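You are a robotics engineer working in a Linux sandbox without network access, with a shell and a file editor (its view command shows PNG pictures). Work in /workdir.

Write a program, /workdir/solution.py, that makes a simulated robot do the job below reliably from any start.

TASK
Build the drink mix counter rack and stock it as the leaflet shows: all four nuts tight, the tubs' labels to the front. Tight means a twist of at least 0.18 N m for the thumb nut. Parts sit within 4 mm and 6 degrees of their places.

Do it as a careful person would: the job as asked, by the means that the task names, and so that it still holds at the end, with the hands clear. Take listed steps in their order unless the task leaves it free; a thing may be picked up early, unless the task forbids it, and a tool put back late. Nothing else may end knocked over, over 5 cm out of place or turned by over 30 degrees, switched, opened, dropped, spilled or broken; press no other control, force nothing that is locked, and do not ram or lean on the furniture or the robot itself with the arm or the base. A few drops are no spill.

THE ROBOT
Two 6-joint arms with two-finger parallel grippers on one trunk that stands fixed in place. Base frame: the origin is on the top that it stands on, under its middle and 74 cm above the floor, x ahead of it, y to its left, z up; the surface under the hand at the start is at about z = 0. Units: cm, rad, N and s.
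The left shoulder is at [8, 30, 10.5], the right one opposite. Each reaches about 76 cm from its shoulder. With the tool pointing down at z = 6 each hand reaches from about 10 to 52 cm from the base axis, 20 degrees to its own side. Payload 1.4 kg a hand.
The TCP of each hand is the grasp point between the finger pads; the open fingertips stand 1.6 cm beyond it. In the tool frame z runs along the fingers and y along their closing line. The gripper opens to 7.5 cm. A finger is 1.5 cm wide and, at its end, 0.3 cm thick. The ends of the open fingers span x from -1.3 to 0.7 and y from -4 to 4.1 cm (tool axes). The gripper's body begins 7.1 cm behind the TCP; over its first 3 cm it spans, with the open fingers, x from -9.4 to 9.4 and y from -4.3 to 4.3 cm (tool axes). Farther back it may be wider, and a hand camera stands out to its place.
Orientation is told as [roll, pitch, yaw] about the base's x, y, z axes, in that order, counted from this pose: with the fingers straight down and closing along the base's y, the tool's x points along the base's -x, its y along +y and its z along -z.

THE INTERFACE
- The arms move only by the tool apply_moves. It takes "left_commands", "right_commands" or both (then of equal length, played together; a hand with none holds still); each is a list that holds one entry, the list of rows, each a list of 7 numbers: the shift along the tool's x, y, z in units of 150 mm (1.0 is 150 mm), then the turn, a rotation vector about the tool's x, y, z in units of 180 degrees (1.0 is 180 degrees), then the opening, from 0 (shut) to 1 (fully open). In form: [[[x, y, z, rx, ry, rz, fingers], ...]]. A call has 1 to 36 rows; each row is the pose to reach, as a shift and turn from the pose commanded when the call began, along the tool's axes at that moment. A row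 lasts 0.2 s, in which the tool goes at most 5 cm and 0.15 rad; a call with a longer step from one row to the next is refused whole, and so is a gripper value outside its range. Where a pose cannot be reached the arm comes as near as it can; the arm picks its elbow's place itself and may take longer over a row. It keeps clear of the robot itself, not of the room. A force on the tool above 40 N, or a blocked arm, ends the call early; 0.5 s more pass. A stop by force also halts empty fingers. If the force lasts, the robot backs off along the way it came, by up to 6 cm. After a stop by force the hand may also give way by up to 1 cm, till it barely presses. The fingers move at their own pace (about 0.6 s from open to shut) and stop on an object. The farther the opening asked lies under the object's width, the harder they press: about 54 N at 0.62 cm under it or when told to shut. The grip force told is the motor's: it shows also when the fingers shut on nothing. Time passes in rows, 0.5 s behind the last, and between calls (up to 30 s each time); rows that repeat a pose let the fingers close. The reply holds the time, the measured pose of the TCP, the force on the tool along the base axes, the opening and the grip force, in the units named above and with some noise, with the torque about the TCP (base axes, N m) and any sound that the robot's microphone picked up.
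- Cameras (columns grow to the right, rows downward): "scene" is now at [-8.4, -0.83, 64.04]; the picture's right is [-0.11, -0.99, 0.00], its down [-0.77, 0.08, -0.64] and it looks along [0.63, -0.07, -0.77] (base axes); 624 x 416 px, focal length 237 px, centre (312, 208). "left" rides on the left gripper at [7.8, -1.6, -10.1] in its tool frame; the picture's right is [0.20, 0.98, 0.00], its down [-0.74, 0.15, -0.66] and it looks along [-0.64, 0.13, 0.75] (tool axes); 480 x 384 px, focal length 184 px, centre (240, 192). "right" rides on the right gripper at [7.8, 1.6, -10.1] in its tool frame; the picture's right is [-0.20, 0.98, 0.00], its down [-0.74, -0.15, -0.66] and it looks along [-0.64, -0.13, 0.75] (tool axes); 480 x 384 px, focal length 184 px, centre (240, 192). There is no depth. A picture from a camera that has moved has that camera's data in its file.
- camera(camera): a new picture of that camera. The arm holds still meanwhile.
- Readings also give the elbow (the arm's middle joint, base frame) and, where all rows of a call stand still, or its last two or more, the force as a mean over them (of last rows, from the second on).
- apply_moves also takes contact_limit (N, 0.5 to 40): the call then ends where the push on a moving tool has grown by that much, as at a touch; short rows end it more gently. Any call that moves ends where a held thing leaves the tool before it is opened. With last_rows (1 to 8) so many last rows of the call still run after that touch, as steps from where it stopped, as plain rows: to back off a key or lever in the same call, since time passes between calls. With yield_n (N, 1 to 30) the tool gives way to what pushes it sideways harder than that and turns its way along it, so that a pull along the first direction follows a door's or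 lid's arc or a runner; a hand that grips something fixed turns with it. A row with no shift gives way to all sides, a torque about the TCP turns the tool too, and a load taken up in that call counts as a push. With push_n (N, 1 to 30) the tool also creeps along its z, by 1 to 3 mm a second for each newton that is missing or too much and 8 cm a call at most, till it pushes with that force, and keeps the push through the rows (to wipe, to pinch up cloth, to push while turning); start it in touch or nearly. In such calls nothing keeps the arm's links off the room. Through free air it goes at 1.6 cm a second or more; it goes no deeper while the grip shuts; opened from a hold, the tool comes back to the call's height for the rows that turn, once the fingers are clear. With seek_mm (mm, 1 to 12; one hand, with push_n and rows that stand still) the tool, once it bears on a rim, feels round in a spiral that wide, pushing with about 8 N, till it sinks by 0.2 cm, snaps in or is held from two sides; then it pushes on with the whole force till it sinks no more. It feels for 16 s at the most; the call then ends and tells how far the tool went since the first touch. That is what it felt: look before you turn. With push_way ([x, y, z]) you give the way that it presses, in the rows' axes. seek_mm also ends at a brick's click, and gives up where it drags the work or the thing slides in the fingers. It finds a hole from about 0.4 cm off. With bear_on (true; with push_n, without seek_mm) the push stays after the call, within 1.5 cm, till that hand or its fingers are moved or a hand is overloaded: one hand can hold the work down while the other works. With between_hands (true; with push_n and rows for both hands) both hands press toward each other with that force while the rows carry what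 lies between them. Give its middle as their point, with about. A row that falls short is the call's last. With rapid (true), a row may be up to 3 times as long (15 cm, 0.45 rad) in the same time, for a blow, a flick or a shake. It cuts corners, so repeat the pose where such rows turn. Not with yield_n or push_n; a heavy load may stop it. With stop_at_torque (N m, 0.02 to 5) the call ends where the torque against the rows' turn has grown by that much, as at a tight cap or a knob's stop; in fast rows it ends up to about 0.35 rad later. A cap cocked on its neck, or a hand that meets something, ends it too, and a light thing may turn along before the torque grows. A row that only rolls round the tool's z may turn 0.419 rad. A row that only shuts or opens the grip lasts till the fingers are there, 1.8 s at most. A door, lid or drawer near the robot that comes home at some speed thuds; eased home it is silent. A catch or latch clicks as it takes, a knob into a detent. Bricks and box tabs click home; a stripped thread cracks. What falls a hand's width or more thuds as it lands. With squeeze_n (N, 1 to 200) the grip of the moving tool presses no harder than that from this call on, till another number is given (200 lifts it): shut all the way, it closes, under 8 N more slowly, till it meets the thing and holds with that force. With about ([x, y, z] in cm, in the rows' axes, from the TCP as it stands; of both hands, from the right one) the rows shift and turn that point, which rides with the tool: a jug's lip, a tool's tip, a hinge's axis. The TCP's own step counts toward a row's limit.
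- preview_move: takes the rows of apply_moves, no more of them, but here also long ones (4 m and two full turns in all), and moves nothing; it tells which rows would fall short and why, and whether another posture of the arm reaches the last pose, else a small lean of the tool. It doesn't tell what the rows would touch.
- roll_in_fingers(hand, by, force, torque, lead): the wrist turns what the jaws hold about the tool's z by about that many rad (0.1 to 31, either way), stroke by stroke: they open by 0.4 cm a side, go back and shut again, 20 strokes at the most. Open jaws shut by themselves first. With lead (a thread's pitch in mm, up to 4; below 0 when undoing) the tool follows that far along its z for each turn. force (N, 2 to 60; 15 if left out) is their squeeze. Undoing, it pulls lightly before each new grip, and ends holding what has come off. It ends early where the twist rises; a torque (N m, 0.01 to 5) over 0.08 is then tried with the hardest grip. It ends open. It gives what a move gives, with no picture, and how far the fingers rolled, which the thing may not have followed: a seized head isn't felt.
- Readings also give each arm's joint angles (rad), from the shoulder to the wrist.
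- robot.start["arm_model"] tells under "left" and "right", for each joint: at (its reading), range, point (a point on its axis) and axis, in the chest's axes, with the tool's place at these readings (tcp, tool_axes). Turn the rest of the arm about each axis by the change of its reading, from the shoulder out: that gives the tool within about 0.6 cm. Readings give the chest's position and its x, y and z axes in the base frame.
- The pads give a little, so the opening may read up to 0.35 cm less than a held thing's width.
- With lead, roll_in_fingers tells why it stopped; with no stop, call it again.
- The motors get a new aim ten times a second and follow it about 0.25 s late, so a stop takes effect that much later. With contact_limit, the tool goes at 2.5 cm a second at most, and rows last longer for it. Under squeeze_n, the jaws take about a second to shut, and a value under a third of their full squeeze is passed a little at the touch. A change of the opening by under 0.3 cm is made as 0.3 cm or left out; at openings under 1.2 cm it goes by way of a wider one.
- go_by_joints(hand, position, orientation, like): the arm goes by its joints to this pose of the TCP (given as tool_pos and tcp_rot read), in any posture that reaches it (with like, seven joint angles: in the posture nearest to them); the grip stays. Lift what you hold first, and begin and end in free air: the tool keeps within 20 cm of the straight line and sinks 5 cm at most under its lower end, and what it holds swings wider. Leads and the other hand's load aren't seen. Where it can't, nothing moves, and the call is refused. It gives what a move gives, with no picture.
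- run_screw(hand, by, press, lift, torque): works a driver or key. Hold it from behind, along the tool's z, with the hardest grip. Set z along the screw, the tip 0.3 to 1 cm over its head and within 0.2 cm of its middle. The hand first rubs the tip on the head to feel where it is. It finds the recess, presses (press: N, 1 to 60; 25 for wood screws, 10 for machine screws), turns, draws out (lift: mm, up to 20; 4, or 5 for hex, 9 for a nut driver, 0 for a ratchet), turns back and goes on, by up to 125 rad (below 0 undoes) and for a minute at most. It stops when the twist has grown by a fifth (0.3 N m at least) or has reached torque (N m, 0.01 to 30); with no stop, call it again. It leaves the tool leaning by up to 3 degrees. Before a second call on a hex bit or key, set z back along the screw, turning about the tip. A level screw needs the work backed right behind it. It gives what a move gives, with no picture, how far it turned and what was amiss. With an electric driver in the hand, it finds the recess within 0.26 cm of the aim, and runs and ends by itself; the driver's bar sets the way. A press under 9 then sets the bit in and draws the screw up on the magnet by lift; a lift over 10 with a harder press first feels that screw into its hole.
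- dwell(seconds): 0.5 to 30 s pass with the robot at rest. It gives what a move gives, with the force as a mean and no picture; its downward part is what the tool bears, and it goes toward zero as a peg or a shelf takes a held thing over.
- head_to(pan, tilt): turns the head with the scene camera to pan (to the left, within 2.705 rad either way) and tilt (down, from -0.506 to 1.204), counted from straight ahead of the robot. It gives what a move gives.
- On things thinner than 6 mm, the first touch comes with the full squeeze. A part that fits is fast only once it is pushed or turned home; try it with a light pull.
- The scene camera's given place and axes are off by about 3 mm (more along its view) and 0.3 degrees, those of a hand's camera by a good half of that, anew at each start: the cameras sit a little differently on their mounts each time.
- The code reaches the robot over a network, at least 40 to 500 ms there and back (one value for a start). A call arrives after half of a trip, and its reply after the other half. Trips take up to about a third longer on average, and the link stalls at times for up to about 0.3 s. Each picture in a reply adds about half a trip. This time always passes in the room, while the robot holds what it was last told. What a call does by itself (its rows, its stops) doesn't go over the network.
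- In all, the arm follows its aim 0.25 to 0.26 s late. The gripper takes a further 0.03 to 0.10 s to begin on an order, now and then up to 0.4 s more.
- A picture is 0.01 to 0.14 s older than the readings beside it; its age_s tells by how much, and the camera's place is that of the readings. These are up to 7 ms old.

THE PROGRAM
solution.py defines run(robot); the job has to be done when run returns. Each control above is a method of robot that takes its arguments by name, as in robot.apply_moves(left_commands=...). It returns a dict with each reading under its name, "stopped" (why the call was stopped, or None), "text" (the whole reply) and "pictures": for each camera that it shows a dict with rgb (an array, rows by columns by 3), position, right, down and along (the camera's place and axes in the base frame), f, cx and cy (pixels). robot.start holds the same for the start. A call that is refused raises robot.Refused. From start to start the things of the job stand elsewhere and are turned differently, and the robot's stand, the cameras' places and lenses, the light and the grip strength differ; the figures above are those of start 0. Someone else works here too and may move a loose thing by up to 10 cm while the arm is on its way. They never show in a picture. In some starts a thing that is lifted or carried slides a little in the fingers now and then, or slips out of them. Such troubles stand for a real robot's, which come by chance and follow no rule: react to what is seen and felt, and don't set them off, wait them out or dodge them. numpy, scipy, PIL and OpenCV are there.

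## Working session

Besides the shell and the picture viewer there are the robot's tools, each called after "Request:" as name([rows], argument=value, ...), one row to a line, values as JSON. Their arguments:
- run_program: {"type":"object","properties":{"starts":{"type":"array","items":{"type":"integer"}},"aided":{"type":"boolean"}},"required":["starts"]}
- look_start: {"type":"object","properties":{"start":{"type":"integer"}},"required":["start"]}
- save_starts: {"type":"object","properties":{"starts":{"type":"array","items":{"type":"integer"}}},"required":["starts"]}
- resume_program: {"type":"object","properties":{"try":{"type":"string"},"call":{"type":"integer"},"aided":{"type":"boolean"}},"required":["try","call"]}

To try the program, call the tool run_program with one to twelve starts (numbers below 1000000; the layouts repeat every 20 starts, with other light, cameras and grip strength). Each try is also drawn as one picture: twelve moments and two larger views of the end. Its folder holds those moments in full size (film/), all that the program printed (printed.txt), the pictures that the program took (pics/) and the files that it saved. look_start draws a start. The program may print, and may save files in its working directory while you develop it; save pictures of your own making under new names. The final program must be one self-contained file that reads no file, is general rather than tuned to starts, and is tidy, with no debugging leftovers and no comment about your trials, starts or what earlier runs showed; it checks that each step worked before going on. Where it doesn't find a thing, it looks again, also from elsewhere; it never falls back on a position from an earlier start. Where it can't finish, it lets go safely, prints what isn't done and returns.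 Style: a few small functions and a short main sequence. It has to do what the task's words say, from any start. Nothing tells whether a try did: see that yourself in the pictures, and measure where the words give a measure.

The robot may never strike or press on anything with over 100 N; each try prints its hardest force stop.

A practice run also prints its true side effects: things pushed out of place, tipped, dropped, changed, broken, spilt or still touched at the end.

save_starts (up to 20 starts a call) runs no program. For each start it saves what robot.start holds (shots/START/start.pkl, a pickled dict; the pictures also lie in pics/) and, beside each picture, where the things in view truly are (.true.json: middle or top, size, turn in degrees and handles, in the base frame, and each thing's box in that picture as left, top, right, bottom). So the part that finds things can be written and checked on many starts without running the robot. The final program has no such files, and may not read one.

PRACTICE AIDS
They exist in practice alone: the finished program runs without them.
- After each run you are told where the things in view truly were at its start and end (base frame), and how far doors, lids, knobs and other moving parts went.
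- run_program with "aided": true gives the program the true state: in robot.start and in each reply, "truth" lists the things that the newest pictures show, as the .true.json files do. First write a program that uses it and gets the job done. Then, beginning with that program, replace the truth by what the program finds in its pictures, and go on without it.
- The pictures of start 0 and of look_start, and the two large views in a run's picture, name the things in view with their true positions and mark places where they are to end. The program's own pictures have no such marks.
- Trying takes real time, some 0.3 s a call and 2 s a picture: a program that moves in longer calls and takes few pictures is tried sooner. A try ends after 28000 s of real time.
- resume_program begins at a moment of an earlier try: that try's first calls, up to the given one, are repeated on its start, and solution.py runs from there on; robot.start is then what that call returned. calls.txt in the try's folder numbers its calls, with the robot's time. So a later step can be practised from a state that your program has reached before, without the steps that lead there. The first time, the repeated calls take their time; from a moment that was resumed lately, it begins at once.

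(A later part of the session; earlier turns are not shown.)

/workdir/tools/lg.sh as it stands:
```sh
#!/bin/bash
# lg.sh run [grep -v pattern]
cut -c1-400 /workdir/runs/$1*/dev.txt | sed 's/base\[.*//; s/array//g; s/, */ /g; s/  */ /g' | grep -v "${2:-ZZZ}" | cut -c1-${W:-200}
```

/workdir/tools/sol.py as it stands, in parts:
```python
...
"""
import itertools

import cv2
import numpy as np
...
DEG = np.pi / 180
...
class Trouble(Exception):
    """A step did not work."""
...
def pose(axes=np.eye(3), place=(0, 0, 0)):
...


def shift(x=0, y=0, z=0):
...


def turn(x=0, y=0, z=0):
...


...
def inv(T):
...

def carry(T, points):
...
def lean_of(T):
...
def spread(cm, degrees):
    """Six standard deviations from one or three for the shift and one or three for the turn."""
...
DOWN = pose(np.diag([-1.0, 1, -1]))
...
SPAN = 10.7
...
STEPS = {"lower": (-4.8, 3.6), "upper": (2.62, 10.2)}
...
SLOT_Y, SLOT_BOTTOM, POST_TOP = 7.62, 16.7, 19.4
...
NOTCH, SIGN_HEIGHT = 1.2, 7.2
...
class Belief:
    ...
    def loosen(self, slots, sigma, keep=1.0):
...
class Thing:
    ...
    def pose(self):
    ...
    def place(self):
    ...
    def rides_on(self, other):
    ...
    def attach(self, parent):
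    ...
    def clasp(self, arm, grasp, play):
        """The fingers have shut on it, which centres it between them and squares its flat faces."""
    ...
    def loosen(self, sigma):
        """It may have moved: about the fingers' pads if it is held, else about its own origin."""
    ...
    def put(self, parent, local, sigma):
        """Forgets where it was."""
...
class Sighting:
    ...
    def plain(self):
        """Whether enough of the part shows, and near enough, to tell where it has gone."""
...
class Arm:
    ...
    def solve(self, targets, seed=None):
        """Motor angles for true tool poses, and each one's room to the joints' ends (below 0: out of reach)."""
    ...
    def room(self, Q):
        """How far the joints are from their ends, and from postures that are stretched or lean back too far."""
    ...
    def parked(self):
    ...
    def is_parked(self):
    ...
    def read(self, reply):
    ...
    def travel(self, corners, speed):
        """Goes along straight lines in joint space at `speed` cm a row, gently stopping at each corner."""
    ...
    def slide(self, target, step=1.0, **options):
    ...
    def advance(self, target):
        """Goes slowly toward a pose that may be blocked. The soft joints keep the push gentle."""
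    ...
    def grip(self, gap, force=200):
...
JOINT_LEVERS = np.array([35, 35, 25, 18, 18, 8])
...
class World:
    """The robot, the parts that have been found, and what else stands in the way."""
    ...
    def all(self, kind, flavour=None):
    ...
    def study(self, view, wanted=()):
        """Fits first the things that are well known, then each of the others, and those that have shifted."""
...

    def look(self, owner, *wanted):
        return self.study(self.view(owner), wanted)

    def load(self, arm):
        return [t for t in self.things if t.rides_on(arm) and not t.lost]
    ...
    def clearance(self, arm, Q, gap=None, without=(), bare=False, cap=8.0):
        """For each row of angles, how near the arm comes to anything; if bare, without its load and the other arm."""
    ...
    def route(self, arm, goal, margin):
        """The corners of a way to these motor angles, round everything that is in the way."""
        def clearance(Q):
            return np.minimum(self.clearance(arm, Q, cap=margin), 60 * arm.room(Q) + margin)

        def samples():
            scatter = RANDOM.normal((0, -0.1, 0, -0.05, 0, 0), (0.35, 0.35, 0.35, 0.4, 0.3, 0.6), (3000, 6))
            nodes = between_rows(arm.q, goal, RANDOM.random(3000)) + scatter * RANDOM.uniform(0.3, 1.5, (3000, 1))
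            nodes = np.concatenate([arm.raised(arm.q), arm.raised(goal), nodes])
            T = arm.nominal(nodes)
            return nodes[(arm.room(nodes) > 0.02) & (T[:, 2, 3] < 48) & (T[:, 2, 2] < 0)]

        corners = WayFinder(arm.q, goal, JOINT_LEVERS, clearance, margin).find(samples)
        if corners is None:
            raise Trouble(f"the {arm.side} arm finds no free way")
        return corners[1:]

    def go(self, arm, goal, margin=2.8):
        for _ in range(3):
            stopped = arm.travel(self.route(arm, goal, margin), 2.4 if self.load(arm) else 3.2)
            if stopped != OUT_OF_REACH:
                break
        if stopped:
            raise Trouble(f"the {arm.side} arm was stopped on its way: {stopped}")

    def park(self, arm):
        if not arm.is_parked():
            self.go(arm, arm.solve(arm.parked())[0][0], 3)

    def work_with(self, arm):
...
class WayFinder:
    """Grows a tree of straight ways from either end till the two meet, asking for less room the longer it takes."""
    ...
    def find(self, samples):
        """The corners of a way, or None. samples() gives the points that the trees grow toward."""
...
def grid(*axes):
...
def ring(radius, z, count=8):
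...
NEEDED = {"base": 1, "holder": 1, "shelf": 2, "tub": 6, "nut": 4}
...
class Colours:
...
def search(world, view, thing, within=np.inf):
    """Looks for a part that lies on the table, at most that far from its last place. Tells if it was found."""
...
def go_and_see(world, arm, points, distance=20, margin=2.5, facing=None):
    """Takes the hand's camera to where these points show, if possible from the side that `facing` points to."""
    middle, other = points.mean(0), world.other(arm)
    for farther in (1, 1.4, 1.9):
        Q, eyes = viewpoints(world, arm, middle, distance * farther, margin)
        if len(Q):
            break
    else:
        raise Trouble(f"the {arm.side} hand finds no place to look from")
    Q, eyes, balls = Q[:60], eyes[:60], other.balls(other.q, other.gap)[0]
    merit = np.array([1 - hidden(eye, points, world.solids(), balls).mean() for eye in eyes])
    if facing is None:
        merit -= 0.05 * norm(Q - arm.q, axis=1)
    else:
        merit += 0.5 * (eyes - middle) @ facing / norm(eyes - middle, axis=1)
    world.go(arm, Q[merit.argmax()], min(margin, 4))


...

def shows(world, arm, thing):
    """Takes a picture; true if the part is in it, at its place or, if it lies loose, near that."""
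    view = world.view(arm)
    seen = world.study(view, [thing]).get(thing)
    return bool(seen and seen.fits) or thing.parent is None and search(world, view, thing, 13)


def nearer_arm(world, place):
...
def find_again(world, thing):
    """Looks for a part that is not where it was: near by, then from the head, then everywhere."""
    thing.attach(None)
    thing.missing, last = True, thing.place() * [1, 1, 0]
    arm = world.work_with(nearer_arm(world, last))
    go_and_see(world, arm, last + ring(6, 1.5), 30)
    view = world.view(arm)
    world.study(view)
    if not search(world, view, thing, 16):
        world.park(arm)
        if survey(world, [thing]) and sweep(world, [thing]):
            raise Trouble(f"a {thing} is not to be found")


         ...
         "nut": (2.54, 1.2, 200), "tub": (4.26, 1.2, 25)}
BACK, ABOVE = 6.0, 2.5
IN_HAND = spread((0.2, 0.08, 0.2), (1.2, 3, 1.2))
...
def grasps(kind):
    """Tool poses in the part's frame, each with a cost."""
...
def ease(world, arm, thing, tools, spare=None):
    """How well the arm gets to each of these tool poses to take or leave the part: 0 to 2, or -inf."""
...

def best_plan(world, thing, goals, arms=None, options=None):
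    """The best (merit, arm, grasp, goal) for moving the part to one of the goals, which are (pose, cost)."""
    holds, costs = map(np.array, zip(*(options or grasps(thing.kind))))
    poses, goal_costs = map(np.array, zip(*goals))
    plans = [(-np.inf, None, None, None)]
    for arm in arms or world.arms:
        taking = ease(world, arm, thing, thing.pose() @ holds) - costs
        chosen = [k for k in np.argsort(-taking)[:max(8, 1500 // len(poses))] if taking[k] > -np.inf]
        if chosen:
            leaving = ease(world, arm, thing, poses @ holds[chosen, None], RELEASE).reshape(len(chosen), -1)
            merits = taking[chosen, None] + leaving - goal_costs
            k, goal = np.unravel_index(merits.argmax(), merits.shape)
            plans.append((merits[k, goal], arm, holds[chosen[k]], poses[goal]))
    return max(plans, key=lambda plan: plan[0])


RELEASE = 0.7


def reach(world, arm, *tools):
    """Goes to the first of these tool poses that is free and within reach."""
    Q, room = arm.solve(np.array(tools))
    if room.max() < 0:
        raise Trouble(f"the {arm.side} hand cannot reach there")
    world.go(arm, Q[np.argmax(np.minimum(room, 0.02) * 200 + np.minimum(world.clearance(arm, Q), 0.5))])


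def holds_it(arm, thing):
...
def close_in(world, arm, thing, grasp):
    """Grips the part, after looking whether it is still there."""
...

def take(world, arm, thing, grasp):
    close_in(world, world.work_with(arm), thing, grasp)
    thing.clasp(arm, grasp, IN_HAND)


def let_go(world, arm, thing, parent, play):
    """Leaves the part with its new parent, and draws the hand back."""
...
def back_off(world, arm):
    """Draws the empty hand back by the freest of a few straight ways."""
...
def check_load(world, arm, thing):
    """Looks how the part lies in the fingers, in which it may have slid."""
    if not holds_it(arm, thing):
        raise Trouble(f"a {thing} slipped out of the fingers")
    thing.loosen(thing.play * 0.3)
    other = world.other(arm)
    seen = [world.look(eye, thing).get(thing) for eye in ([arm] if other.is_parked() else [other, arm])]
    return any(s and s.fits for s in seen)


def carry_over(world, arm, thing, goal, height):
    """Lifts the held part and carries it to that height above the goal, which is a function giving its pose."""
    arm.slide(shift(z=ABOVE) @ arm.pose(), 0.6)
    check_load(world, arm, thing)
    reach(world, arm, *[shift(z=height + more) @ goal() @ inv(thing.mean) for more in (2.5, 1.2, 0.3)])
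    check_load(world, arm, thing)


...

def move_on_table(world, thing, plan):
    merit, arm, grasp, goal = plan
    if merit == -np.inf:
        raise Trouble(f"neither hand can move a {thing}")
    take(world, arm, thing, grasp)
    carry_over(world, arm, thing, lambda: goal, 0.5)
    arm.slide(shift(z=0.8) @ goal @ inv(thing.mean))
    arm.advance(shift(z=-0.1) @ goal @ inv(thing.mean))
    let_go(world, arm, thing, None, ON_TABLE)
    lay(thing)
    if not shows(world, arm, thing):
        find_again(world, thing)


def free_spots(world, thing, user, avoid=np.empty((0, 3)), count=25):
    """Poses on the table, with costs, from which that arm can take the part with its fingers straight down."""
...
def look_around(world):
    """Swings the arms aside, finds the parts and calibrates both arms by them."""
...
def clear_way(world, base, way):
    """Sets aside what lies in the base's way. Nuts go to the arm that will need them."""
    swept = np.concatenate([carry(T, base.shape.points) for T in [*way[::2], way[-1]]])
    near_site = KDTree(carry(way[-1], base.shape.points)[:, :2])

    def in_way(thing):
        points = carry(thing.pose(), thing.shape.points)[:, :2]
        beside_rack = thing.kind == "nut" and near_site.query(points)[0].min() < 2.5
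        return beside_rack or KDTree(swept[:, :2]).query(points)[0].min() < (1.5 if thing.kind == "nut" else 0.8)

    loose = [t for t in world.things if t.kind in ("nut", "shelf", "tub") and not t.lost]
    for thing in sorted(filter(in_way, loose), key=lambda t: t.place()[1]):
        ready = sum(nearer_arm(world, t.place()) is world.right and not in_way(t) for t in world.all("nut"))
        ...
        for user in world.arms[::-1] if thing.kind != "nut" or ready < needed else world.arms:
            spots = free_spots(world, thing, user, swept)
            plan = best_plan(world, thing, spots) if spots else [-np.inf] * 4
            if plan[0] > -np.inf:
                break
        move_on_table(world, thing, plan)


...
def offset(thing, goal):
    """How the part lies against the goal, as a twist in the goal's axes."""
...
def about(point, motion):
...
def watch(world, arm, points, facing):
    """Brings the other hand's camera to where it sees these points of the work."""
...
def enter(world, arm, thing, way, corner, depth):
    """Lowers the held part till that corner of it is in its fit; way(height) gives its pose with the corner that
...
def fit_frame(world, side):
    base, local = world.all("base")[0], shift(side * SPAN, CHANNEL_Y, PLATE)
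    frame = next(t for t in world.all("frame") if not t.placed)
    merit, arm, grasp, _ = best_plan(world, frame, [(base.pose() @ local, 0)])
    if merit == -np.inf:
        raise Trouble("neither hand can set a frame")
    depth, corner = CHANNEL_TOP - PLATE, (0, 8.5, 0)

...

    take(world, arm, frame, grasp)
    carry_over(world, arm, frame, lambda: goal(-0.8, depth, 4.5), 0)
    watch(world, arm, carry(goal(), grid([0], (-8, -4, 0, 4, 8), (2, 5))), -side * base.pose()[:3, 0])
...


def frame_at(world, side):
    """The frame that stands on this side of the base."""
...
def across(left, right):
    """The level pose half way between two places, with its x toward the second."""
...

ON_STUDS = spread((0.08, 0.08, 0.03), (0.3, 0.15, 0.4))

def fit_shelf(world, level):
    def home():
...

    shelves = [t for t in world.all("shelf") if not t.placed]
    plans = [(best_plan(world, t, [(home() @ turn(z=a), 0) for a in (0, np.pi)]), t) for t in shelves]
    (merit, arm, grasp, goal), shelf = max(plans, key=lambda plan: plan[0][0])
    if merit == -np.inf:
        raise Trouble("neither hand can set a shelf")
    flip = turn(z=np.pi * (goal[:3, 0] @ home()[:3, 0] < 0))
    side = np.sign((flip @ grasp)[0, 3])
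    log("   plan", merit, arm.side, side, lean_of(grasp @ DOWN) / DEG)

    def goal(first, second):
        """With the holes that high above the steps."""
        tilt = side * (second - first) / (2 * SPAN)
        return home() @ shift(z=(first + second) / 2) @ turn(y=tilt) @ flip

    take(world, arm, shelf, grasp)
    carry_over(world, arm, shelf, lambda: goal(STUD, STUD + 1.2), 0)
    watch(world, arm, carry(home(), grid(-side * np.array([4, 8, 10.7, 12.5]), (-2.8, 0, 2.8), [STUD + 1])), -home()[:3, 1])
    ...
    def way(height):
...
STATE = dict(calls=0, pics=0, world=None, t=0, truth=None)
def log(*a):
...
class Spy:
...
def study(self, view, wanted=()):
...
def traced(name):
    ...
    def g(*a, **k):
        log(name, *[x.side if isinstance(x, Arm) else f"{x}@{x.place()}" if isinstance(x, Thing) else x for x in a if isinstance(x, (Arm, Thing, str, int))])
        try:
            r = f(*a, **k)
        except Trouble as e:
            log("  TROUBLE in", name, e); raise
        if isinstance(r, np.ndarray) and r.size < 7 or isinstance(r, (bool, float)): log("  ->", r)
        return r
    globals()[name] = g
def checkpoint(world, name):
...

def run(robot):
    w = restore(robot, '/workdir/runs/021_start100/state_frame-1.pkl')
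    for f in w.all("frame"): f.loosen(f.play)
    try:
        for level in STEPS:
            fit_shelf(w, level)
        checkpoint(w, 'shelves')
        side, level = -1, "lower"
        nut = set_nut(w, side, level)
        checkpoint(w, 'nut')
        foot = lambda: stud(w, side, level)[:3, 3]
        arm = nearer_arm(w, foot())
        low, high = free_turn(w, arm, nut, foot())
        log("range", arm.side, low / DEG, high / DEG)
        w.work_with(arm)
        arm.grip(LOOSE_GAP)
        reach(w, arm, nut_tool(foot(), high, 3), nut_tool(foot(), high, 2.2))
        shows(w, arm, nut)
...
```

View /workdir/view/h.png

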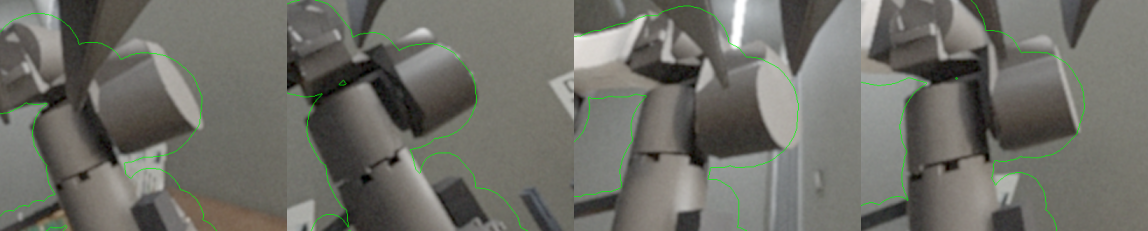

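```bash
cd /workdir && python - <<'EOF'
def sub(path, old, new):
    s=open(path).read()
    assert s.count(old)==1, (path, s.count(old), old[:60])
    open(path,'w').write(s.replace(old,new))

# ---- looking
sub('src/f_handle.py','''    world.go(arm, Q[merit.argmax()], min(margin, 4))
''','''    world.go(arm, Q[np.argsort(-merit)[:3]], min(margin, 4))
''')
sub('src/d_world.py','''        corners = WayFinder(arm.q, goal, JOINT_LEVERS, clearance, margin).find(samples)
        if corners is None:
            raise Trouble(f"the {arm.side} arm finds no free way")
        return corners[1:]
''','''        return WayFinder(arm.q, goal, JOINT_LEVERS, clearance, margin).find(samples)
''')
sub('src/d_world.py','''    def go(self, arm, goal, margin=2.8):
        for _ in range(3):
            stopped = arm.travel(self.route(arm, goal, margin), 2.4 if self.load(arm) else 3.2)
''','''    def go(self, arm, goals, margin=2.8):
        """Goes to the first of these sets of motor angles to which there is a way."""
        for _ in range(3):
            corners = next((way for goal in goals if (way := self.route(arm, goal, margin)) is not None), None)
            if corners is None:
                raise Trouble(f"the {arm.side} arm finds no free way")
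            stopped = arm.travel(corners[1:], 3 if self.load(arm) else 3.8)
''')
sub('src/d_world.py','self.go(arm, arm.solve(arm.parked())[0][0], 3)','self.go(arm, arm.solve(arm.parked())[0], 3)')
sub('src/f_handle.py','''    world.go(arm, Q[np.argmax(np.minimum(room, 0.02) * 200 + np.minimum(world.clearance(arm, Q), 0.5))])
''','''    merit = np.minimum(room, 0.02) * 200 + world.clearance(arm, Q, cap=0.5)
    world.go(arm, [Q[k] for k in np.argsort(-merit, kind="stable") if room[k] >= 0])
''')
sub('src/d_world.py','''    def look(self, owner, *wanted):
        return self.study(self.view(owner), wanted)

''','')
sub('src/f_handle.py','''def shows(world, arm, thing):
    """Takes a picture; true if the part is in it, at its place or, if it lies loose, near that."""
    view = world.view(arm)
    seen = world.study(view, [thing]).get(thing)
    return bool(seen and seen.fits) or thing.parent is None and search(world, view, thing, 13)
''','''def shows(world, arm, wanted):
    """Takes a picture; true if the part is in it. Loose parts that are not at their places are sought near them."""
    view = world.view(arm)
    seen = world.study(view, [wanted])
    for thing in world.things:
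        sighting, is_wanted = seen.get(thing), wanted.rides_on(thing) and not (wanted in seen and seen[wanted].fits)
        gone = sighting and sighting.plain() and sighting.count > 35 and sighting.quality < 0.3
        if thing.parent is None and (gone or is_wanted and not (sighting and sighting.fits)):
            if search(world, view, thing, 13) and is_wanted:
                seen = world.study(view, [wanted])
    return wanted in seen and seen[wanted].fits
''')
sub('src/f_handle.py','''    thing.attach(None)
    thing.missing, last''','''    thing = thing.parent if isinstance(thing.parent, Thing) and thing.parent.kind == "holder" else thing
    thing.attach(None)
    thing.missing, last''')
sub('src/f_handle.py','''    seen = [world.look(eye, thing).get(thing) for eye in ([arm] if other.is_parked() else [other, arm])]
    return any(s and s.fits for s in seen)
''','''    for doubt in (0.3, 3):
        thing.loosen(thing.play * doubt)
        if any([shows(world, eye, thing) for eye in ([arm] if other.is_parked() else [other, arm])]):
            return
    raise Trouble(f"a {thing} does not show in the fingers")
''')
sub('src/f_handle.py','''    thing.loosen(thing.play * 0.3)
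    other = world.other(arm)
''','''    other = world.other(arm)
''')

# ---- plans for a part that is already held
sub('src/f_handle.py','''def best_plan(world, thing, goals, arms=None, options=None):
    """The best (merit, arm, grasp, goal) for moving the part to one of the goals, which are (pose, cost)."""
    holds, costs = map(np.array, zip(*(options or grasps(thing.kind))))
    poses, goal_costs = map(np.array, zip(*goals))
    plans = [(-np.inf, None, None, None)]
    for arm in arms or world.arms:
        taking = ease(world, arm, thing, thing.pose() @ holds) - costs
        chosen = [k for k in np.argsort(-taking)[:max(8, 1500 // len(poses))] if taking[k] > -np.inf]
        if chosen:
            leaving = ease(world, arm, thing, poses @ holds[chosen, None], RELEASE).reshape(len(chosen), -1)
            merits = taking[chosen, None] + leaving - goal_costs
            k, goal = np.unravel_index(merits.argmax(), merits.shape)
            plans.append((merits[k, goal], arm, holds[chosen[k]], poses[goal]))
    return max(plans, key=lambda plan: plan[0])


RELEASE = 0.7
''','''class Plan(NamedTuple):
    merit: float
    thing: Thing
    arm: Arm = None
    grasp: np.ndarray = None
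    goal: np.ndarray = None


def best_of(plans):
    return max(plans, key=lambda plan: plan.merit)


def best_plan(world, thing, goals):
    """The best plan for moving the part to one of the goals, which are (pose, cost)."""
    plans, held = [Plan(-np.inf, thing)], isinstance(thing.parent, Arm)
    holds, costs = map(np.array, zip(*([(inv(thing.mean), 0)] if held else grasps(thing.kind))))
    for arm in [] if not goals else [thing.parent] if held else world.arms:
        poses, goal_costs = map(np.array, zip(*goals))
        taking = np.array([9.0]) if held else ease(world, arm, thing, thing.pose() @ holds) - costs
        chosen = [k for k in np.argsort(-taking)[:max(8, 1500 // len(poses))] if taking[k] > -np.inf]
        if chosen:
            leaving = ease(world, arm, thing, poses @ holds[chosen, None], RELEASE).reshape(len(chosen), -1)
            merits = taking[chosen, None] + leaving - goal_costs
            k, goal = np.unravel_index(merits.argmax(), merits.shape)
            plans.append(Plan(merits[k, goal], thing, arm, holds[chosen[k]], poses[goal]))
    return best_of(plans)
''')
sub('src/f_handle.py','BACK, ABOVE = 6.0, 2.5','BACK, ABOVE, RELEASE = 6.0, 2.5, 0.7')
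sub('src/a_shapes.py','import itertools\n','import itertools\nfrom typing import NamedTuple\n')
sub('src/f_handle.py','''def take(world, arm, thing, grasp):
    close_in(world, world.work_with(arm), thing, grasp)
    thing.clasp(arm, grasp, IN_HAND)
''','''def take(world, plan):
    merit, thing, arm, grasp, _ = plan
    if merit == -np.inf:
        raise Trouble(f"neither hand can take a {thing} to its place")
    if thing.parent is not arm:
        close_in(world, world.work_with(arm), thing, grasp)
        thing.clasp(arm, grasp, IN_HAND)
        thing.placed = False
        arm.slide(shift(z=ABOVE) @ arm.pose(), 0.7)
    check_load(world, arm, thing)
''')
sub('src/f_handle.py','''    """Lifts the held part and carries it to that height above the goal, which is a function giving its pose."""
    arm.slide(shift(z=ABOVE) @ arm.pose(), 0.6)
    check_load(world, arm, thing)
''','''    """Carries the held part to a little over that height above the goal, which is a function giving its pose."""
''')
sub('src/f_handle.py','''def move_on_table(world, thing, plan):
    merit, arm, grasp, goal = plan
    if merit == -np.inf:
        raise Trouble(f"neither hand can move a {thing}")
    take(world, arm, thing, grasp)
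''','''def move_on_table(world, plan):
    _, thing, arm, _, goal = plan
    take(world, plan)
''')
sub('src/g_steps.py','''            spots = free_spots(world, thing, user, swept)
            plan = best_plan(world, thing, spots) if spots else [-np.inf] * 4
            if plan[0] > -np.inf:
                break
        move_on_table(world, thing, plan)
''','''            plan = best_plan(world, thing, free_spots(world, thing, user, swept))
            if plan.merit > -np.inf:
                break
        move_on_table(world, plan)
''')
sub('src/h_build.py','''    frame = next(t for t in world.all("frame") if not t.placed)
    merit, arm, grasp, _ = best_plan(world, frame, [(base.pose() @ local, 0)])
    if merit == -np.inf:
        raise Trouble("neither hand can set a frame")
''','''    frames = [t for t in world.all("frame") if not t.placed]
    plan = best_of(best_plan(world, t, [(base.pose() @ local, 0.5 * k)]) for k, t in enumerate(frames))
    frame, arm = plan.thing, plan.arm
''')
sub('src/h_build.py','    take(world, arm, frame, grasp)\n','    take(world, plan)\n')
sub('src/h_build.py','''    shelves = [t for t in world.all("shelf") if not t.placed]
    plans = [(best_plan(world, t, [(home() @ turn(z=a), 0) for a in (0, np.pi)]), t) for t in shelves]
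    (merit, arm, grasp, goal), shelf = max(plans, key=lambda plan: plan[0][0])
    if merit == -np.inf:
        raise Trouble("neither hand can set a shelf")
    flip = turn(z=np.pi * (goal[:3, 0] @ home()[:3, 0] < 0))
    side = np.sign((flip @ grasp)[0, 3])
    log("   plan", merit, arm.side, side, lean_of(grasp @ DOWN) / DEG)

    def goal(first, second):
        """With the holes that high above the steps."""
        tilt = side * (second - first) / (2 * SPAN)
        return home() @ shift(z=(first + second) / 2) @ turn(y=tilt) @ flip

    take(world, arm, shelf, grasp)
''','''    arm, shelf, side, flip = take_across(world, "shelf", home())

    def goal(first, second):
        return home() @ slanting(side, first, second) @ flip

''')
sub('src/h_build.py','''ON_STUDS = spread(''','''def slanting(side, first, second, inward=0.0):
    """A pose across the rack, raised by `first` over the frame on that side and by `second` over the other."""
    return shift(-side * inward, 0, (first + second) / 2) @ turn(y=side * (second - first) / (2 * SPAN))


def take_across(world, kind, home):
    """Takes a part that goes across the rack either way round. Returns the arm, the part, the rack's side on which
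    the hand's camera will be, and the part's turn."""
    goals = [(home @ turn(z=angle), 0) for angle in (0, np.pi)]
    plan = best_of(best_plan(world, thing, goals) for thing in world.all(kind) if not thing.placed)
    take(world, plan)
    flip = inv(home) @ plan.goal
    log("   plan", plan.merit, plan.arm.side, (flip @ plan.grasp)[0, 3], lean_of(plan.grasp @ DOWN) / DEG)
    return plan.arm, plan.thing, np.sign((flip @ plan.grasp)[0, 0]), flip


ON_STUDS = spread(''')
open('src/h_build.py','a').write('''

IN_SLOTS = spread((0.12, 0.06, 0.04), (0.8, 0.15, 0.2))


def fit_sign(world):
    def home():
        return across(*[carry(frame_at(world, side).pose(), (0, SLOT_Y, SLOT_BOTTOM - NOTCH)) for side in (-1, 1)])

    depth = POST_TOP - SLOT_BOTTOM
    arm, sign, side, flip = take_across(world, "sign", home() @ shift(z=depth))

    def goal(first, second, inward=0.0):
        return home() @ about((0, 0, NOTCH), slanting(side, first, second, inward)) @ flip

    carry_over(world, arm, sign, lambda: goal(depth, depth + 2.6, 0.6), 0)
    watch(world, arm, carry(home(), grid(-side * np.array([4, 8, 10.7, 12.5]), [0], (3, 5, 8))),
          -home()[:3, 1] - side * home()[:3, 0])
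    ears = carry(flip, [(side * SPAN, 0, NOTCH), (-side * SPAN, 0, NOTCH)])
    enter(world, arm, sign, lambda height: goal(depth + height, depth + height + 2.6, 0.6), ears[0], 0.9)
    arm.advance(goal(1.6, depth + 1.7, -0.35) @ inv(sign.mean))
    enter(world, arm, sign, lambda height: goal(1.6, depth + height, -0.35), ears[1], 1.0)
    for waypoint in ((1.6, 1.7, 0.5), (0.1, 1.7, 0.5), (0, 1.7, -0.5), (-0.4, -0.5, -0.3)):
        arm.advance(goal(*waypoint) @ inv(sign.mean))
        check_load(world, arm, sign)
        log("   step ", offset(sign, goal(*waypoint)) / spread(1, 1))
    base = world.all("base")[0]
    let_go(world, arm, sign, base, IN_SLOTS)
    sign.put(base, inv(base.pose()) @ goal(0, 0), IN_SLOTS)
    sign.placed = shows(world, world.other(arm), sign)
    log("   end  ", offset(sign, goal(0, 0)) / spread(1, 1), sign.placed)
''')
open('src/k_main.py','w').write('''

# ---------------------------------------------------------------- the job

def recover(world):
    """Frees the hands after a trouble, and finds what they have lost. Frames and the sign stay in the hand."""
    lost = []
    for arm in world.arms:
        held = next(iter(world.load(arm)), None)
        if held and holds_it(arm, held):
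            if world.clearance(arm, arm.q)[0] < 1:
                arm.slide(shift(z=3) @ arm.pose(), 0.6)
            continue
        if held:
            held.attach(None)
            held.missing = True
            lost.append(held)
        if arm.opening == 0:
            arm.grip(arm.gap + 1)
        if world.clearance(arm, arm.q)[0] < 1:
            back_off(world, arm)
    for thing in world.things:
        if isinstance(thing.parent, Arm) and thing.kind in NEEDED:
            move_on_table(world, best_plan(world, thing, free_spots(world, thing, thing.parent)))
    for thing in world.things:
        if thing.missing:
            find_again(world, thing)


def attempt(world, step, *arguments):
    """Does the step; after a trouble it clears up and tries anew."""
    for tries in range(6):
        try:
            if tries:
                recover(world)
            return step(world, *arguments)
        except (Trouble, world.robot.Refused) as trouble:
            last = trouble
            log("TROUBLE", step.__name__, trouble)
    raise Trouble(last)
''')
open('dev/x2.py','w').write('''def run(robot):
    w = World(Spy(robot))
    try:
        look_around(w); checkpoint(w, 'look')
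        STATE["rec"] = 1
        for tub in sorted(w.all("tub"), key=lambda t: t.place()[1]):
            arm = w.work_with(nearer_arm(w, tub.place()))
            go_and_see(w, arm, carry(tub.pose(), ring(2.3, 2.5)), 17, 3, np.array([-1, 0, -1.0]))
            shows(w, arm, tub)
        STATE["rec"] = 0
        attempt(w, set_base); checkpoint(w, 'base')
        for side in (1, -1): attempt(w, fit_frame, side)
        for level in STEPS: attempt(w, fit_shelf, level)
        attempt(w, fit_sign); checkpoint(w, 'sign')
    except Exception:
        traceback.print_exc(file=sys.stdout, limit=-3); checkpoint(w, 'fail')
''')
sub('dev/dev.py','for x in a if isinstance(x, (Arm, Thing, str, int))])','for x in [b for y in a for b in (y[1:3] if isinstance(y, Plan) else [y])] if isinstance(x, (Arm, Thing, str, int))])')
sub('dev/dev.py','''        try:
            r = f(*a, **k)
        except Trouble as e:
            log("  TROUBLE in", name, e); raise
''','''        r = f(*a, **k)
''')
EOF
grep -n "world.look\|\.look(" src/*.py; grep -n "for side in" dev/x3.py dev/x4.py; tools/build.sh dev/dev.py dev/x2.py; python -c "exec(open('tools/sol.py').read())"; python -m pyflakes solution.py 2>&1 | head
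```

```text
python3.13: No module named pyflakes
```

Request:
run_program(starts=[105,110,112,106], aided=true)

```text
start 105: the program ran to its end; ended at 740 s after 445 calls; force stops 0; side effects: cr frame1 is still touched; picture: runs/037_start105/film.png
truly, at the start (base frame, cm): counter rack base middle [26.1, -13.4, 1.3], turned 97.0 degrees; side frame middle [36.5, 14.3, 10.7], turned -85.0 degrees; side frame middle [36.9, 9.1, 10.7], turned -85.0 degrees; header sign middle [36.1, 19.4, 4.6], turned 5.0 degrees; small shelf middle [26.4, -32.5, 0.9], turned 1.0 degrees; orange drink mix tub middle [43.7, -1.8, 3.1], turned -79.0 degrees; orange drink mix tub middle [42.7, -24.3, 3.1], turned -23.0 degrees; orange drink mix tub middle [44.7, -31.4, 3.1], turned -101.0 degrees; small shelf middle [22.6, -41.7, 0.9], turned 6.0 degrees; lemon drink mix tub middle [41.8, -9.1, 3.1], turned -132.0 degrees; lemon drink mix tub middle [45.1, -16.6, 3.1], turned -89.0 degrees; lemon drink mix tub middle [50.6, -40.8, 3.1], turned -65.0 degrees; thumb nut middle [15.6, 22.3, 0.8], turned -78.0 degrees; thumb nut middle [11.1, 10.6, 0.8], turned -70.0 degrees; thumb nut middle [7.0, 4.9, 0.8], turned -92.0 degrees; thumb nut middle [8.9, -0.6, 0.8], turned -66.0 degrees
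truly, at the end (base frame, cm): counter rack base middle [16.4, 0.7, 1.3], turned -88.0 degrees; side frame middle [36.4, 13.9, 10.7], turned -86.0 degrees; side frame middle [16.6, -10.1, 19.9], turned -86.0 degrees; header sign middle [36.1, 19.0, 4.6], turned 4.0 degrees; small shelf middle [26.4, -32.5, 0.9], turned 1.0 degrees; orange drink mix tub middle [43.7, -1.8, 3.1], turned -79.0 degrees; orange drink mix tub middle [42.7, -24.3, 3.1], turned -23.0 degrees; orange drink mix tub middle [44.7, -31.4, 3.1], turned -101.0 degrees; small shelf middle [22.6, -41.7, 0.9], turned 6.0 degrees; lemon drink mix tub middle [41.8, -9.1, 3.1], turned -132.0 degrees; lemon drink mix tub middle [45.1, -16.6, 3.1], turned -89.0 degrees; lemon drink mix tub middle [55.3, -38.7, 3.1], turned -64.0 degrees; thumb nut middle [15.6, 22.3, 0.8], turned -78.0 degrees; thumb nut middle [39.5, -44.7, 0.8], turned -70.0 degrees; thumb nut middle [41.3, -40.7, 0.8], turned -92.0 degrees; frame holder middle [36.4, 13.8, 1.3], turned -87.0 degrees
checkpoint look 40 129.8
checkpoint base 333 616.2
Traceback (most recent call last):
  File "solution.py", line 2147, in run
    for side in (1, -1): attempt(w, fit_frame, side)
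                         ~~~~~~~^^^^^^^^^^^^^^^^^^^^
  File "solution.py", line 1991, in attempt
    raise Trouble(last)
<run_path>.Trouble: the right hand cannot reach that far
checkpoint fail 445 740.2

start 110: the program ran to its end; ended at 684 s after 374 calls; force stops 0; side effects: none; picture: runs/037_start110/film.png
truly, at the start (base frame, cm): counter rack base middle [25.3, 13.8, 1.3], turned 9.0 degrees; side frame middle [40.9, 41.8, 10.7], turned -98.0 degrees; side frame middle [40.2, 36.6, 10.7], turned -98.0 degrees; header sign middle [41.6, 47.0, 4.6], turned -8.0 degrees; small shelf middle [19.7, -6.0, 0.9], turned 5.0 degrees; orange drink mix tub middle [47.5, 26.6, 3.1], turned -77.0 degrees; orange drink mix tub middle [42.1, -4.4, 3.1], turned -5.0 degrees; orange drink mix tub middle [50.4, -5.2, 3.1], turned -110.0 degrees; small shelf middle [32.1, -15.8, 0.9], turned -1.0 degrees; lemon drink mix tub middle [50.3, 17.9, 3.1], turned -144.0 degrees; lemon drink mix tub middle [50.4, 5.3, 3.1], turned -53.0 degrees; lemon drink mix tub middle [57.1, -13.5, 3.1], turned -29.0 degrees; thumb nut middle [16.8, 42.1, 0.8], turned -58.0 degrees; thumb nut middle [21.9, 38.0, 0.8], turned -121.0 degrees; thumb nut middle [27.1, 36.9, 0.8], turned 77.0 degrees; thumb nut middle [26.3, 30.1, 0.8], turned -107.0 degrees
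truly, at the end (base frame, cm): counter rack base middle [25.8, 21.0, 1.3], turned -99.0 degrees; side frame middle [27.8, 31.5, 10.7], turned -99.0 degrees; side frame middle [24.4, 10.4, 10.7], turned -99.0 degrees; header sign middle [41.6, 46.9, 4.6], turned -8.0 degrees; small shelf middle [21.5, 21.6, 5.5], turned -99.0 degrees; orange drink mix tub middle [47.5, 26.6, 3.1], turned -77.0 degrees; orange drink mix tub middle [42.1, -4.4, 3.1], turned -5.0 degrees; orange drink mix tub middle [50.4, -5.2, 3.1], turned -110.0 degrees; small shelf middle [28.7, 20.7, 12.1], turned 81.0 degrees; lemon drink mix tub middle [50.3, 17.9, 3.1], turned -144.0 degrees; lemon drink mix tub middle [50.4, 5.3, 3.1], turned -53.0 degrees; lemon drink mix tub middle [57.1, -13.5, 3.1], turned -29.0 degrees; thumb nut middle [16.8, 42.1, 0.8], turned -58.0 degrees; thumb nut middle [23.8, 41.0, 0.8], turned -120.0 degrees; thumb nut middle [21.6, 48.8, 0.8], turned 77.0 degrees; thumb nut middle [7.8, 48.9, 0.8], turned -106.0 degrees
checkpoint look 42 131.3
checkpoint base 192 398.4
Traceback (most recent call last):
  File "solution.py", line 2149, in run
    attempt(w, fit_sign); checkpoint(w, 'sign')
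    ~~~~~~~^^^^^^^^^^^^^
  File "solution.py", line 1991, in attempt
    raise Trouble(last)
<run_path>.Trouble: neither hand can take a sign to its place
checkpoint fail 374 683.7

start 112: the program ran to its end; ended at 662 s after 378 calls; force stops 0; side effects: none; picture: runs/037_start112/film.png
truly, at the start (base frame, cm): counter rack base middle [25.2, -8.6, 1.3], turned -156.0 degrees; side frame middle [43.0, 21.0, 10.7], turned -89.0 degrees; side frame middle [43.2, 15.8, 10.7], turned -89.0 degrees; header sign middle [42.9, 26.2, 4.6], turned 1.0 degrees; small shelf middle [32.2, -28.1, 0.9], turned -3.0 degrees; orange drink mix tub middle [47.8, 5.6, 3.1], turned -67.0 degrees; orange drink mix tub middle [47.1, -18.8, 3.1], turned -51.0 degrees; orange drink mix tub middle [50.0, -26.4, 3.1], turned -106.0 degrees; small shelf middle [26.7, -38.9, 0.9], turned 8.0 degrees; lemon drink mix tub middle [49.2, -2.4, 3.1], turned 81.0 degrees; lemon drink mix tub middle [47.0, -11.1, 3.1], turned -100.0 degrees; lemon drink mix tub middle [53.0, -34.0, 3.1], turned -54.0 degrees; thumb nut middle [17.2, 19.9, 0.8], turned -120.0 degrees; thumb nut middle [23.6, 20.0, 0.8], turned -75.0 degrees; thumb nut middle [34.7, 9.1, 0.8], turned -92.0 degrees; thumb nut middle [17.9, 9.1, 0.8], turned -64.0 degrees
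truly, at the end (base frame, cm): counter rack base middle [20.8, -1.5, 1.3], turned -91.0 degrees; side frame middle [21.2, 9.2, 10.7], turned -91.0 degrees; side frame middle [20.8, -12.2, 10.7], turned -91.0 degrees; header sign middle [28.6, -1.4, 20.0], turned -91.0 degrees; small shelf middle [16.2, -1.4, 5.5], turned 89.0 degrees; orange drink mix tub middle [47.8, 5.6, 3.1], turned -67.0 degrees; orange drink mix tub middle [47.1, -18.8, 3.1], turned -51.0 degrees; orange drink mix tub middle [50.0, -26.4, 3.1], turned -106.0 degrees; small shelf middle [23.7, -1.5, 12.1], turned 89.0 degrees; lemon drink mix tub middle [49.2, -2.4, 3.1], turned 81.0 degrees; lemon drink mix tub middle [47.0, -11.1, 3.1], turned -100.0 degrees; thumb nut middle [17.2, 19.9, 0.8], turned -120.0 degrees; thumb nut middle [23.6, 20.0, 0.8], turned -75.0 degrees; thumb nut middle [37.9, -19.8, 0.8], turned -64.0 degrees; frame holder middle [43.0, 21.0, 1.3], turned -89.0 degrees; counter rack leaflet middle [63.2, -7.9, 14.2], turned -91.0 degrees
checkpoint look 38 121.7
checkpoint base 143 322.3
checkpoint sign 378 662.2

start 106: the program ran to its end; ended at 664 s after 360 calls; force stops 0; side effects: none; picture: runs/037_start106/film.png
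truly, at the start (base frame, cm): counter rack base middle [33.3, 3.3, 1.3], turned -91.0 degrees; side frame middle [40.0, 30.6, 10.7], turned -99.0 degrees; side frame middle [39.2, 25.5, 10.7], turned -99.0 degrees; header sign middle [40.8, 35.8, 4.6], turned -9.0 degrees; small shelf middle [23.7, -14.7, 0.9], turned -4.0 degrees; orange drink mix tub middle [48.8, 15.3, 3.1], turned -55.0 degrees; orange drink mix tub middle [48.7, -9.1, 3.1], turned -21.0 degrees; orange drink mix tub middle [42.6, -20.1, 3.1], turned -88.0 degrees; small shelf middle [34.2, -29.1, 0.9], turned 6.0 degrees; lemon drink mix tub middle [49.5, 7.0, 3.1], turned -137.0 degrees; lemon drink mix tub middle [47.4, -0.2, 3.1], turned -81.0 degrees; lemon drink mix tub middle [55.7, -23.6, 3.1], turned -84.0 degrees; thumb nut middle [24.0, 39.2, 0.8], turned 31.0 degrees; thumb nut middle [12.8, 21.9, 0.8], turned -78.0 degrees; thumb nut middle [19.9, 12.9, 0.8], turned -62.0 degrees; thumb nut middle [13.3, 6.5, 0.8], turned 49.0 degrees
truly, at the end (base frame, cm): counter rack base middle [18.8, 3.0, 1.3], turned -90.0 degrees; side frame middle [19.1, 13.7, 10.7], turned -90.0 degrees; side frame middle [19.0, -7.7, 10.7], turned -90.0 degrees; header sign middle [26.7, 3.2, 20.0], turned -90.0 degrees; small shelf middle [21.6, 3.0, 12.1], turned -91.0 degrees; orange drink mix tub middle [48.8, 15.3, 3.1], turned -55.0 degrees; orange drink mix tub middle [48.7, -9.1, 3.1], turned -21.0 degrees; orange drink mix tub middle [48.8, -19.8, 3.1], turned -85.0 degrees; small shelf middle [14.3, 3.2, 5.5], turned 90.0 degrees; lemon drink mix tub middle [49.5, 7.0, 3.1], turned -137.0 degrees; lemon drink mix tub middle [47.4, -0.2, 3.1], turned -81.0 degrees; lemon drink mix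 tub middle [55.7, -23.6, 3.1], turned -84.0 degrees; thumb nut middle [24.0, 39.2, 0.8], turned 31.0 degrees; thumb nut middle [12.8, 21.9, 0.8], turned -78.0 degrees; thumb nut middle [21.3, -22.5, 0.8], turned 48.0 degrees; lane divider middle [29.4, -38.5, 3.3], turned -90.0 degrees
checkpoint look 44 145.4
checkpoint base 135 327.5
checkpoint sign 360 663.8
```

```bash
cd /workdir; for r in runs/037*; do echo == $r; grep -E "TROUBLE|CHECKP|  end  |fit_|drag|move_on" $r/dev.txt | cut -c1-120 | sed 's/  */ /g'; done
```

```text
== runs/037_start105
[40 130s] CHECKPOINT look
[53 157s] move_on_table nut@[ 9.31 -0.68 0.02] left
[71 196s] TROUBLE set_base the left arm was stopped on its way: stopped in row 27 (left hand): the held thing left the t
[78 211s] move_on_table nut@[7.37 4.89 0.02] right
[98 248s] move_on_table nut@[11.51 10.6 0.01] right
[124 284s] drag base@[ 26.54 -13.42 0.01]
[169 358s] drag base@[21.07 -8.98 0.02]
[206 413s] drag base@[21.53 -7.83 0.02]
[243 478s] drag base@[23.78 -8.77 0. ]
[286 546s] drag base@[17.29 -6.81 -0.01]
[333 616s] CHECKPOINT base
[333 616s] fit_frame 1
[345 642s] TROUBLE g the fingers do not get round a frame
[346 644s] fit_frame 1
[442 735s] TROUBLE g a frame does not go in
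[443 737s] fit_frame 1
[443 737s] TROUBLE g neither hand can take a frame to its place
[444 738s] fit_frame 1
[444 738s] TROUBLE g neither hand can take a frame to its place
[445 740s] fit_frame 1
[445 740s] TROUBLE g neither hand can take a frame to its place
[445 740s] TROUBLE g the right hand cannot reach that far
[445 740s] CHECKPOINT fail
== runs/037_start106
[44 145s] CHECKPOINT look
[59 188s] move_on_table nut@[14.05 6.25 0.02] right
[81 234s] move_on_table nut@[20.69 12.73 0.02] right
[98 263s] drag base@[34.35 3.24 -0.07]
[135 328s] CHECKPOINT base
[135 328s] fit_frame 1
[182 392s] end [ 0.02 -0.02 0.01 0. -0.07 -0.02] True
[182 392s] fit_frame -1
[220 450s] end [-0.02 0.02 -0.01 -0.01 -0.05 -0.01] True
[220 450s] fit_shelf lower
[271 527s] end [ 0.05 -0.06 -0. 0.06 -0.01 0.17] True
[271 527s] fit_shelf upper
[315 600s] end [-0.06 0.01 0.01 -0.22 -0.02 0.15] True
[315 600s] fit_sign
[360 664s] end [-0.16 0.07 -0.05 -0.04 -0.02 0.01] True
[360 664s] CHECKPOINT sign
== runs/037_start110
[42 131s] CHECKPOINT look
[57 173s] move_on_table nut@[26.57 30.18 0. ] left
[77 205s] move_on_table nut@[27.42 36.93 0. ] left
[95 230s] drag base@[25.54 13.83 0. ]
[134 296s] move_on_table nut@[22.19 38.07 0.01] left
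[156 340s] drag base@[29.38 17.73 0.04]
[192 398s] CHECKPOINT base
[192 398s] fit_frame 1
[230 458s] end [ 0.02 0.03 0.01 -0.01 -0.05 -0.04] True
[230 458s] fit_frame -1
[269 523s] end [ 0.02 0.04 0.01 0.01 0.09 -0.07] True
[269 523s] fit_shelf lower
[313 601s] end [0.05 0.06 0.01 0.12 0.05 0.11] True
[313 601s] fit_shelf upper
[374 684s] end [ 0.1 0. 0.01 -0. 0.05 0. ] True
[374 684s] fit_sign
[374 684s] TROUBLE g neither hand can take a sign to its place
[374 684s] fit_sign
[374 684s] TROUBLE g neither hand can take a sign to its place
[374 684s] fit_sign
[374 684s] TROUBLE g neither hand can take a sign to its place
[374 684s] fit_sign
[374 684s] TROUBLE g neither hand can take a sign to its place
[374 684s] fit_sign
[374 684s] TROUBLE g neither hand can take a sign to its place
[374 684s] fit_sign
[374 684s] TROUBLE g neither hand can take a sign to its place
[374 684s] CHECKPOINT fail
== runs/037_start112
[38 122s] CHECKPOINT look
[53 172s] move_on_table nut@[17.88 9.21 0.01] right
[80 224s] move_on_table nut@[34.78 9.27 -0. ] right
[100 251s] drag base@[25.22 -8.53 0. ]
[143 322s] CHECKPOINT base
[143 322s] fit_frame 1
[184 377s] end [-0.02 0.01 0.01 -0.03 -0.21 -0.2 ] True
[184 377s] fit_frame -1
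[235 444s] end [-0. 0.01 0.01 0.01 -0.16 0.08] True
[235 444s] fit_shelf lower
[283 520s] end [-0.03 0.02 -0. -0.02 0.01 0.02] True
[283 520s] fit_shelf upper
[326 589s] end [ 0.06 -0.08 -0. 0.2 -0.02 0.03] True
[326 589s] fit_sign
[378 662s] end [-0.15 0.06 -0.06 0.33 -0.05 -0.02] True
[378 662s] CHECKPOINT sign
```

```bash
cd /workdir && W=160 tools/lg.sh 037_start105 | sed -n '/CHECKPOINT base/,$p' | head -34; echo; W=200 tools/lg.sh 037_start105 | sed -n '/^\[6[0-9] /p;/^\[7[0-8] /p'; python tools/t21.py
```

```text
[333 616s] CHECKPOINT base
[333 616s] fit_frame 1
[335 627s] close_in right frame@[37.42 9.05 1.01]
[338 634s] o64 right d0.12 0.15 fit 824/824 frame:196:0.79 frame[ 0.52 -0.02 0.01] y-0 t0.2/0 
[340 636s] o65 right d0.09 0.17 fit 711/746 frame:178:0.87 frame[ 0.52 -0.02 0.01] y-0 t0.2/0 
[345 642s] TROUBLE g the fingers do not get round a frame
[345 642s] recover
[346 644s] fit_frame 1
[346 644s] close_in right frame@[37.42 9.05 1.01]
[349 646s] o66 right d0.01 0.09 fit 767/825 tub:58:0.43 frame:195:0.76 frame[ 0.52 -0.03 0.01] y-0 t0.2/0 
[351 648s] o67 right d0.07 0.14 fit 718/752 frame:175:0.86 frame[ 0.52 -0.03 0.01] y-0 t0.1/0 
[360 657s] o68 right d0.03 0.08 fit 582/612 frame:78:0.71 frame[ 0.67 -0.02 1.99] y-0 t1.3/1 
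[360 657s] carry_over right frame@[37.02 8.91 3. ] 0
[362 662s] o69 right d0.04 0.17 fit 1258/1258 frame:77:0.58 frame[ 0.91 -0.03 2.02] y0 t5.2/4 
[364 674s] enter right frame@[ 16.23 -10.27 5.56]
[366 675s] o70 left d0.02 0.08 fit 457/621 shelf:54:0.39 tub:68:0.51 frame:182:0.58 frame[ 0.57 -0. 1.87] y1 t4.0/4 
[367 675s] o71 right d0.01 0.11 fit 951/951 frame:80:0.64 frame[0.58 0.02 1.9 ] y1 t4.0/4 
[370 678s] hover [ 0.06 -0.03 0.35] [ 0.04 0.03 0.37 -0.1 -0.25 0.03]
[372 680s] o72 left d0.01 0.02 fit 493/659 shelf:56:0.38 tub:68:0.51 frame:191:0.62 frame[ 0.57 -0.09 1.8 ] y1 t6.0/6 
[373 680s] o73 right d0.02 0.07 fit 980/980 frame:82:0.72 frame[ 0.57 -0.06 1.83] y1 t5.9/6 
[373 680s] down [-0.22 0.2 0.2 ] [-0.13 -0.23 0.38 -1.32 0.78 0.51]
[376 682s] o74 left d0.01 0.02 fit 486/650 shelf:54:0.41 tub:68:0.53 frame:188:0.64 frame[ 0.57 -0.03 1.85] y1 t5.8/6 
[377 682s] o75 right d0.02 0.07 fit 961/961 frame:82:0.71 frame[0.57 0. 1.84] y0 t5.8/6 
[379 685s] hover [0.03 0. 0.35] [-0.03 0.01 0.35 0.05 0.22 -0.16]
[381 687s] o76 left d0.01 0.03 fit 488/654 shelf:56:0.41 tub:68:0.53 frame:189:0.59 frame[ 0.58 -0.06 1.77] y-0 t5.8/6 
[382 687s] o77 right d0.02 0.08 fit 975/975 frame:81:0.70 frame[ 0.61 -0.04 1.8 ] y-1 t5.7/6 
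[382 687s] down [-0.15 0.04 0.2 ] [-0.06 -0.17 0.37 -1.18 0.19 -0.1 ]
[385 690s] o78 left d0.00 0.02 fit 471/637 shelf:56:0.36 tub:68:0.54 frame:186:0.62 frame[0.61 0. 1.84] y-0 t5.1/5 
[386 690s] o79 right d0.01 0.14 fit 961/961 frame:81:0.79 frame[ 0.61 -0.06 1.83] y-1 t5.1/5 
[388 692s] hover [ 0.12 -0.02 0.36] [-0. 0.09 0.34 0.19 -0.04 -0.14]
[390 694s] o80 left d0.00 0.01 fit 485/649 shelf:54:0.43 tub:68:0.50 frame:189:0.62 frame[ 0.56 -0.05 1.78] y-0 t5.8/6 
[391 694s] o81 right d0.01 0.05 fit 997/997 frame:83:0.78 frame[ 0.58 -0.05 1.8 ] y-1 t5.7/6 
[391 694s] down [-0.07 0.02 0.21] [-0.04 -0.08 0.37 -1.12 0.69 -0.15]
[394 697s] o82 left d0.00 0.01 fit 483/647 shelf:54:0.46 tub:68:0.51 frame:187:0.59 frame[ 0.62 -0.04 1.78] y-0 t5.5/5 

[61 181s] o25 left d0.03 0.07 fit 227/227 nut:53:0.94 nut[ 0.41 -0.08 -0.02] y66 t0.0/0 
[70 190s] o26 left d0.03 0.05 fit 249/249 nut:28:0.86 nut[ 0.39 -0.04 0.05] y67 t0.2/0 
[70 190s] carry_over left nut@[ 9.39 -0.64 2.3 ]
[71 196s] CALL apply_moves {} stopped in row 27 (left hand): the held thing left the tool; the commanded pose is now the measured one [1.5 1.9 1.3] [-0.02 0.03 -0.01] 0.0 {}
[71 196s] TEXT stopped in row 27 (left hand): the held thing left the tool; the commanded pose is now the measured one
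[71 196s] TROUBLE set_base the left arm was stopped on its way: stopped in row 27 (left hand): the held thing left the tool; the commanded pose is now the measured one
[71 196s] recover
[72 197s] find_again nut@[24.16 30.82 3.59]
[74 199s] o27 left d0.06 0.14 fit 869/869 
[74 199s] search nut@[24.15 30.85 3.59] 16
[74 199s] -> False
[78 211s] o28 scene d0.06 0.03 fit 1859/1859 
[78 211s] search nut@[24.12 30.84 3.6 ]
[78 211s] -> True
[78 211s] choose_site base@[ 26.54 -13.42 0.01]
[78 211s] -> [16.5 0. -1.57]
[78 211s] move_on_table nut@[7.37 4.89 0.02] right
[78 211s] close_in right nut@[7.37 4.89 0.02]
21 [15.58 19.49 28.24 31.4  35.33]Traceback (most recent call last):
  File "/workdir/tools/t21.py", line 37, in <module>
    tile([cv2.resize(np.uint8(255*(o[:,:,::-1]/255.)**.7),None,fx=2,fy=3,interpolation=cv2.INTER_CUBIC) for o in out],3)
                                   ~^^^^^^^^^^
IndexError: too many indices for array: array is 1-dimensional, but 3 were indexed
```

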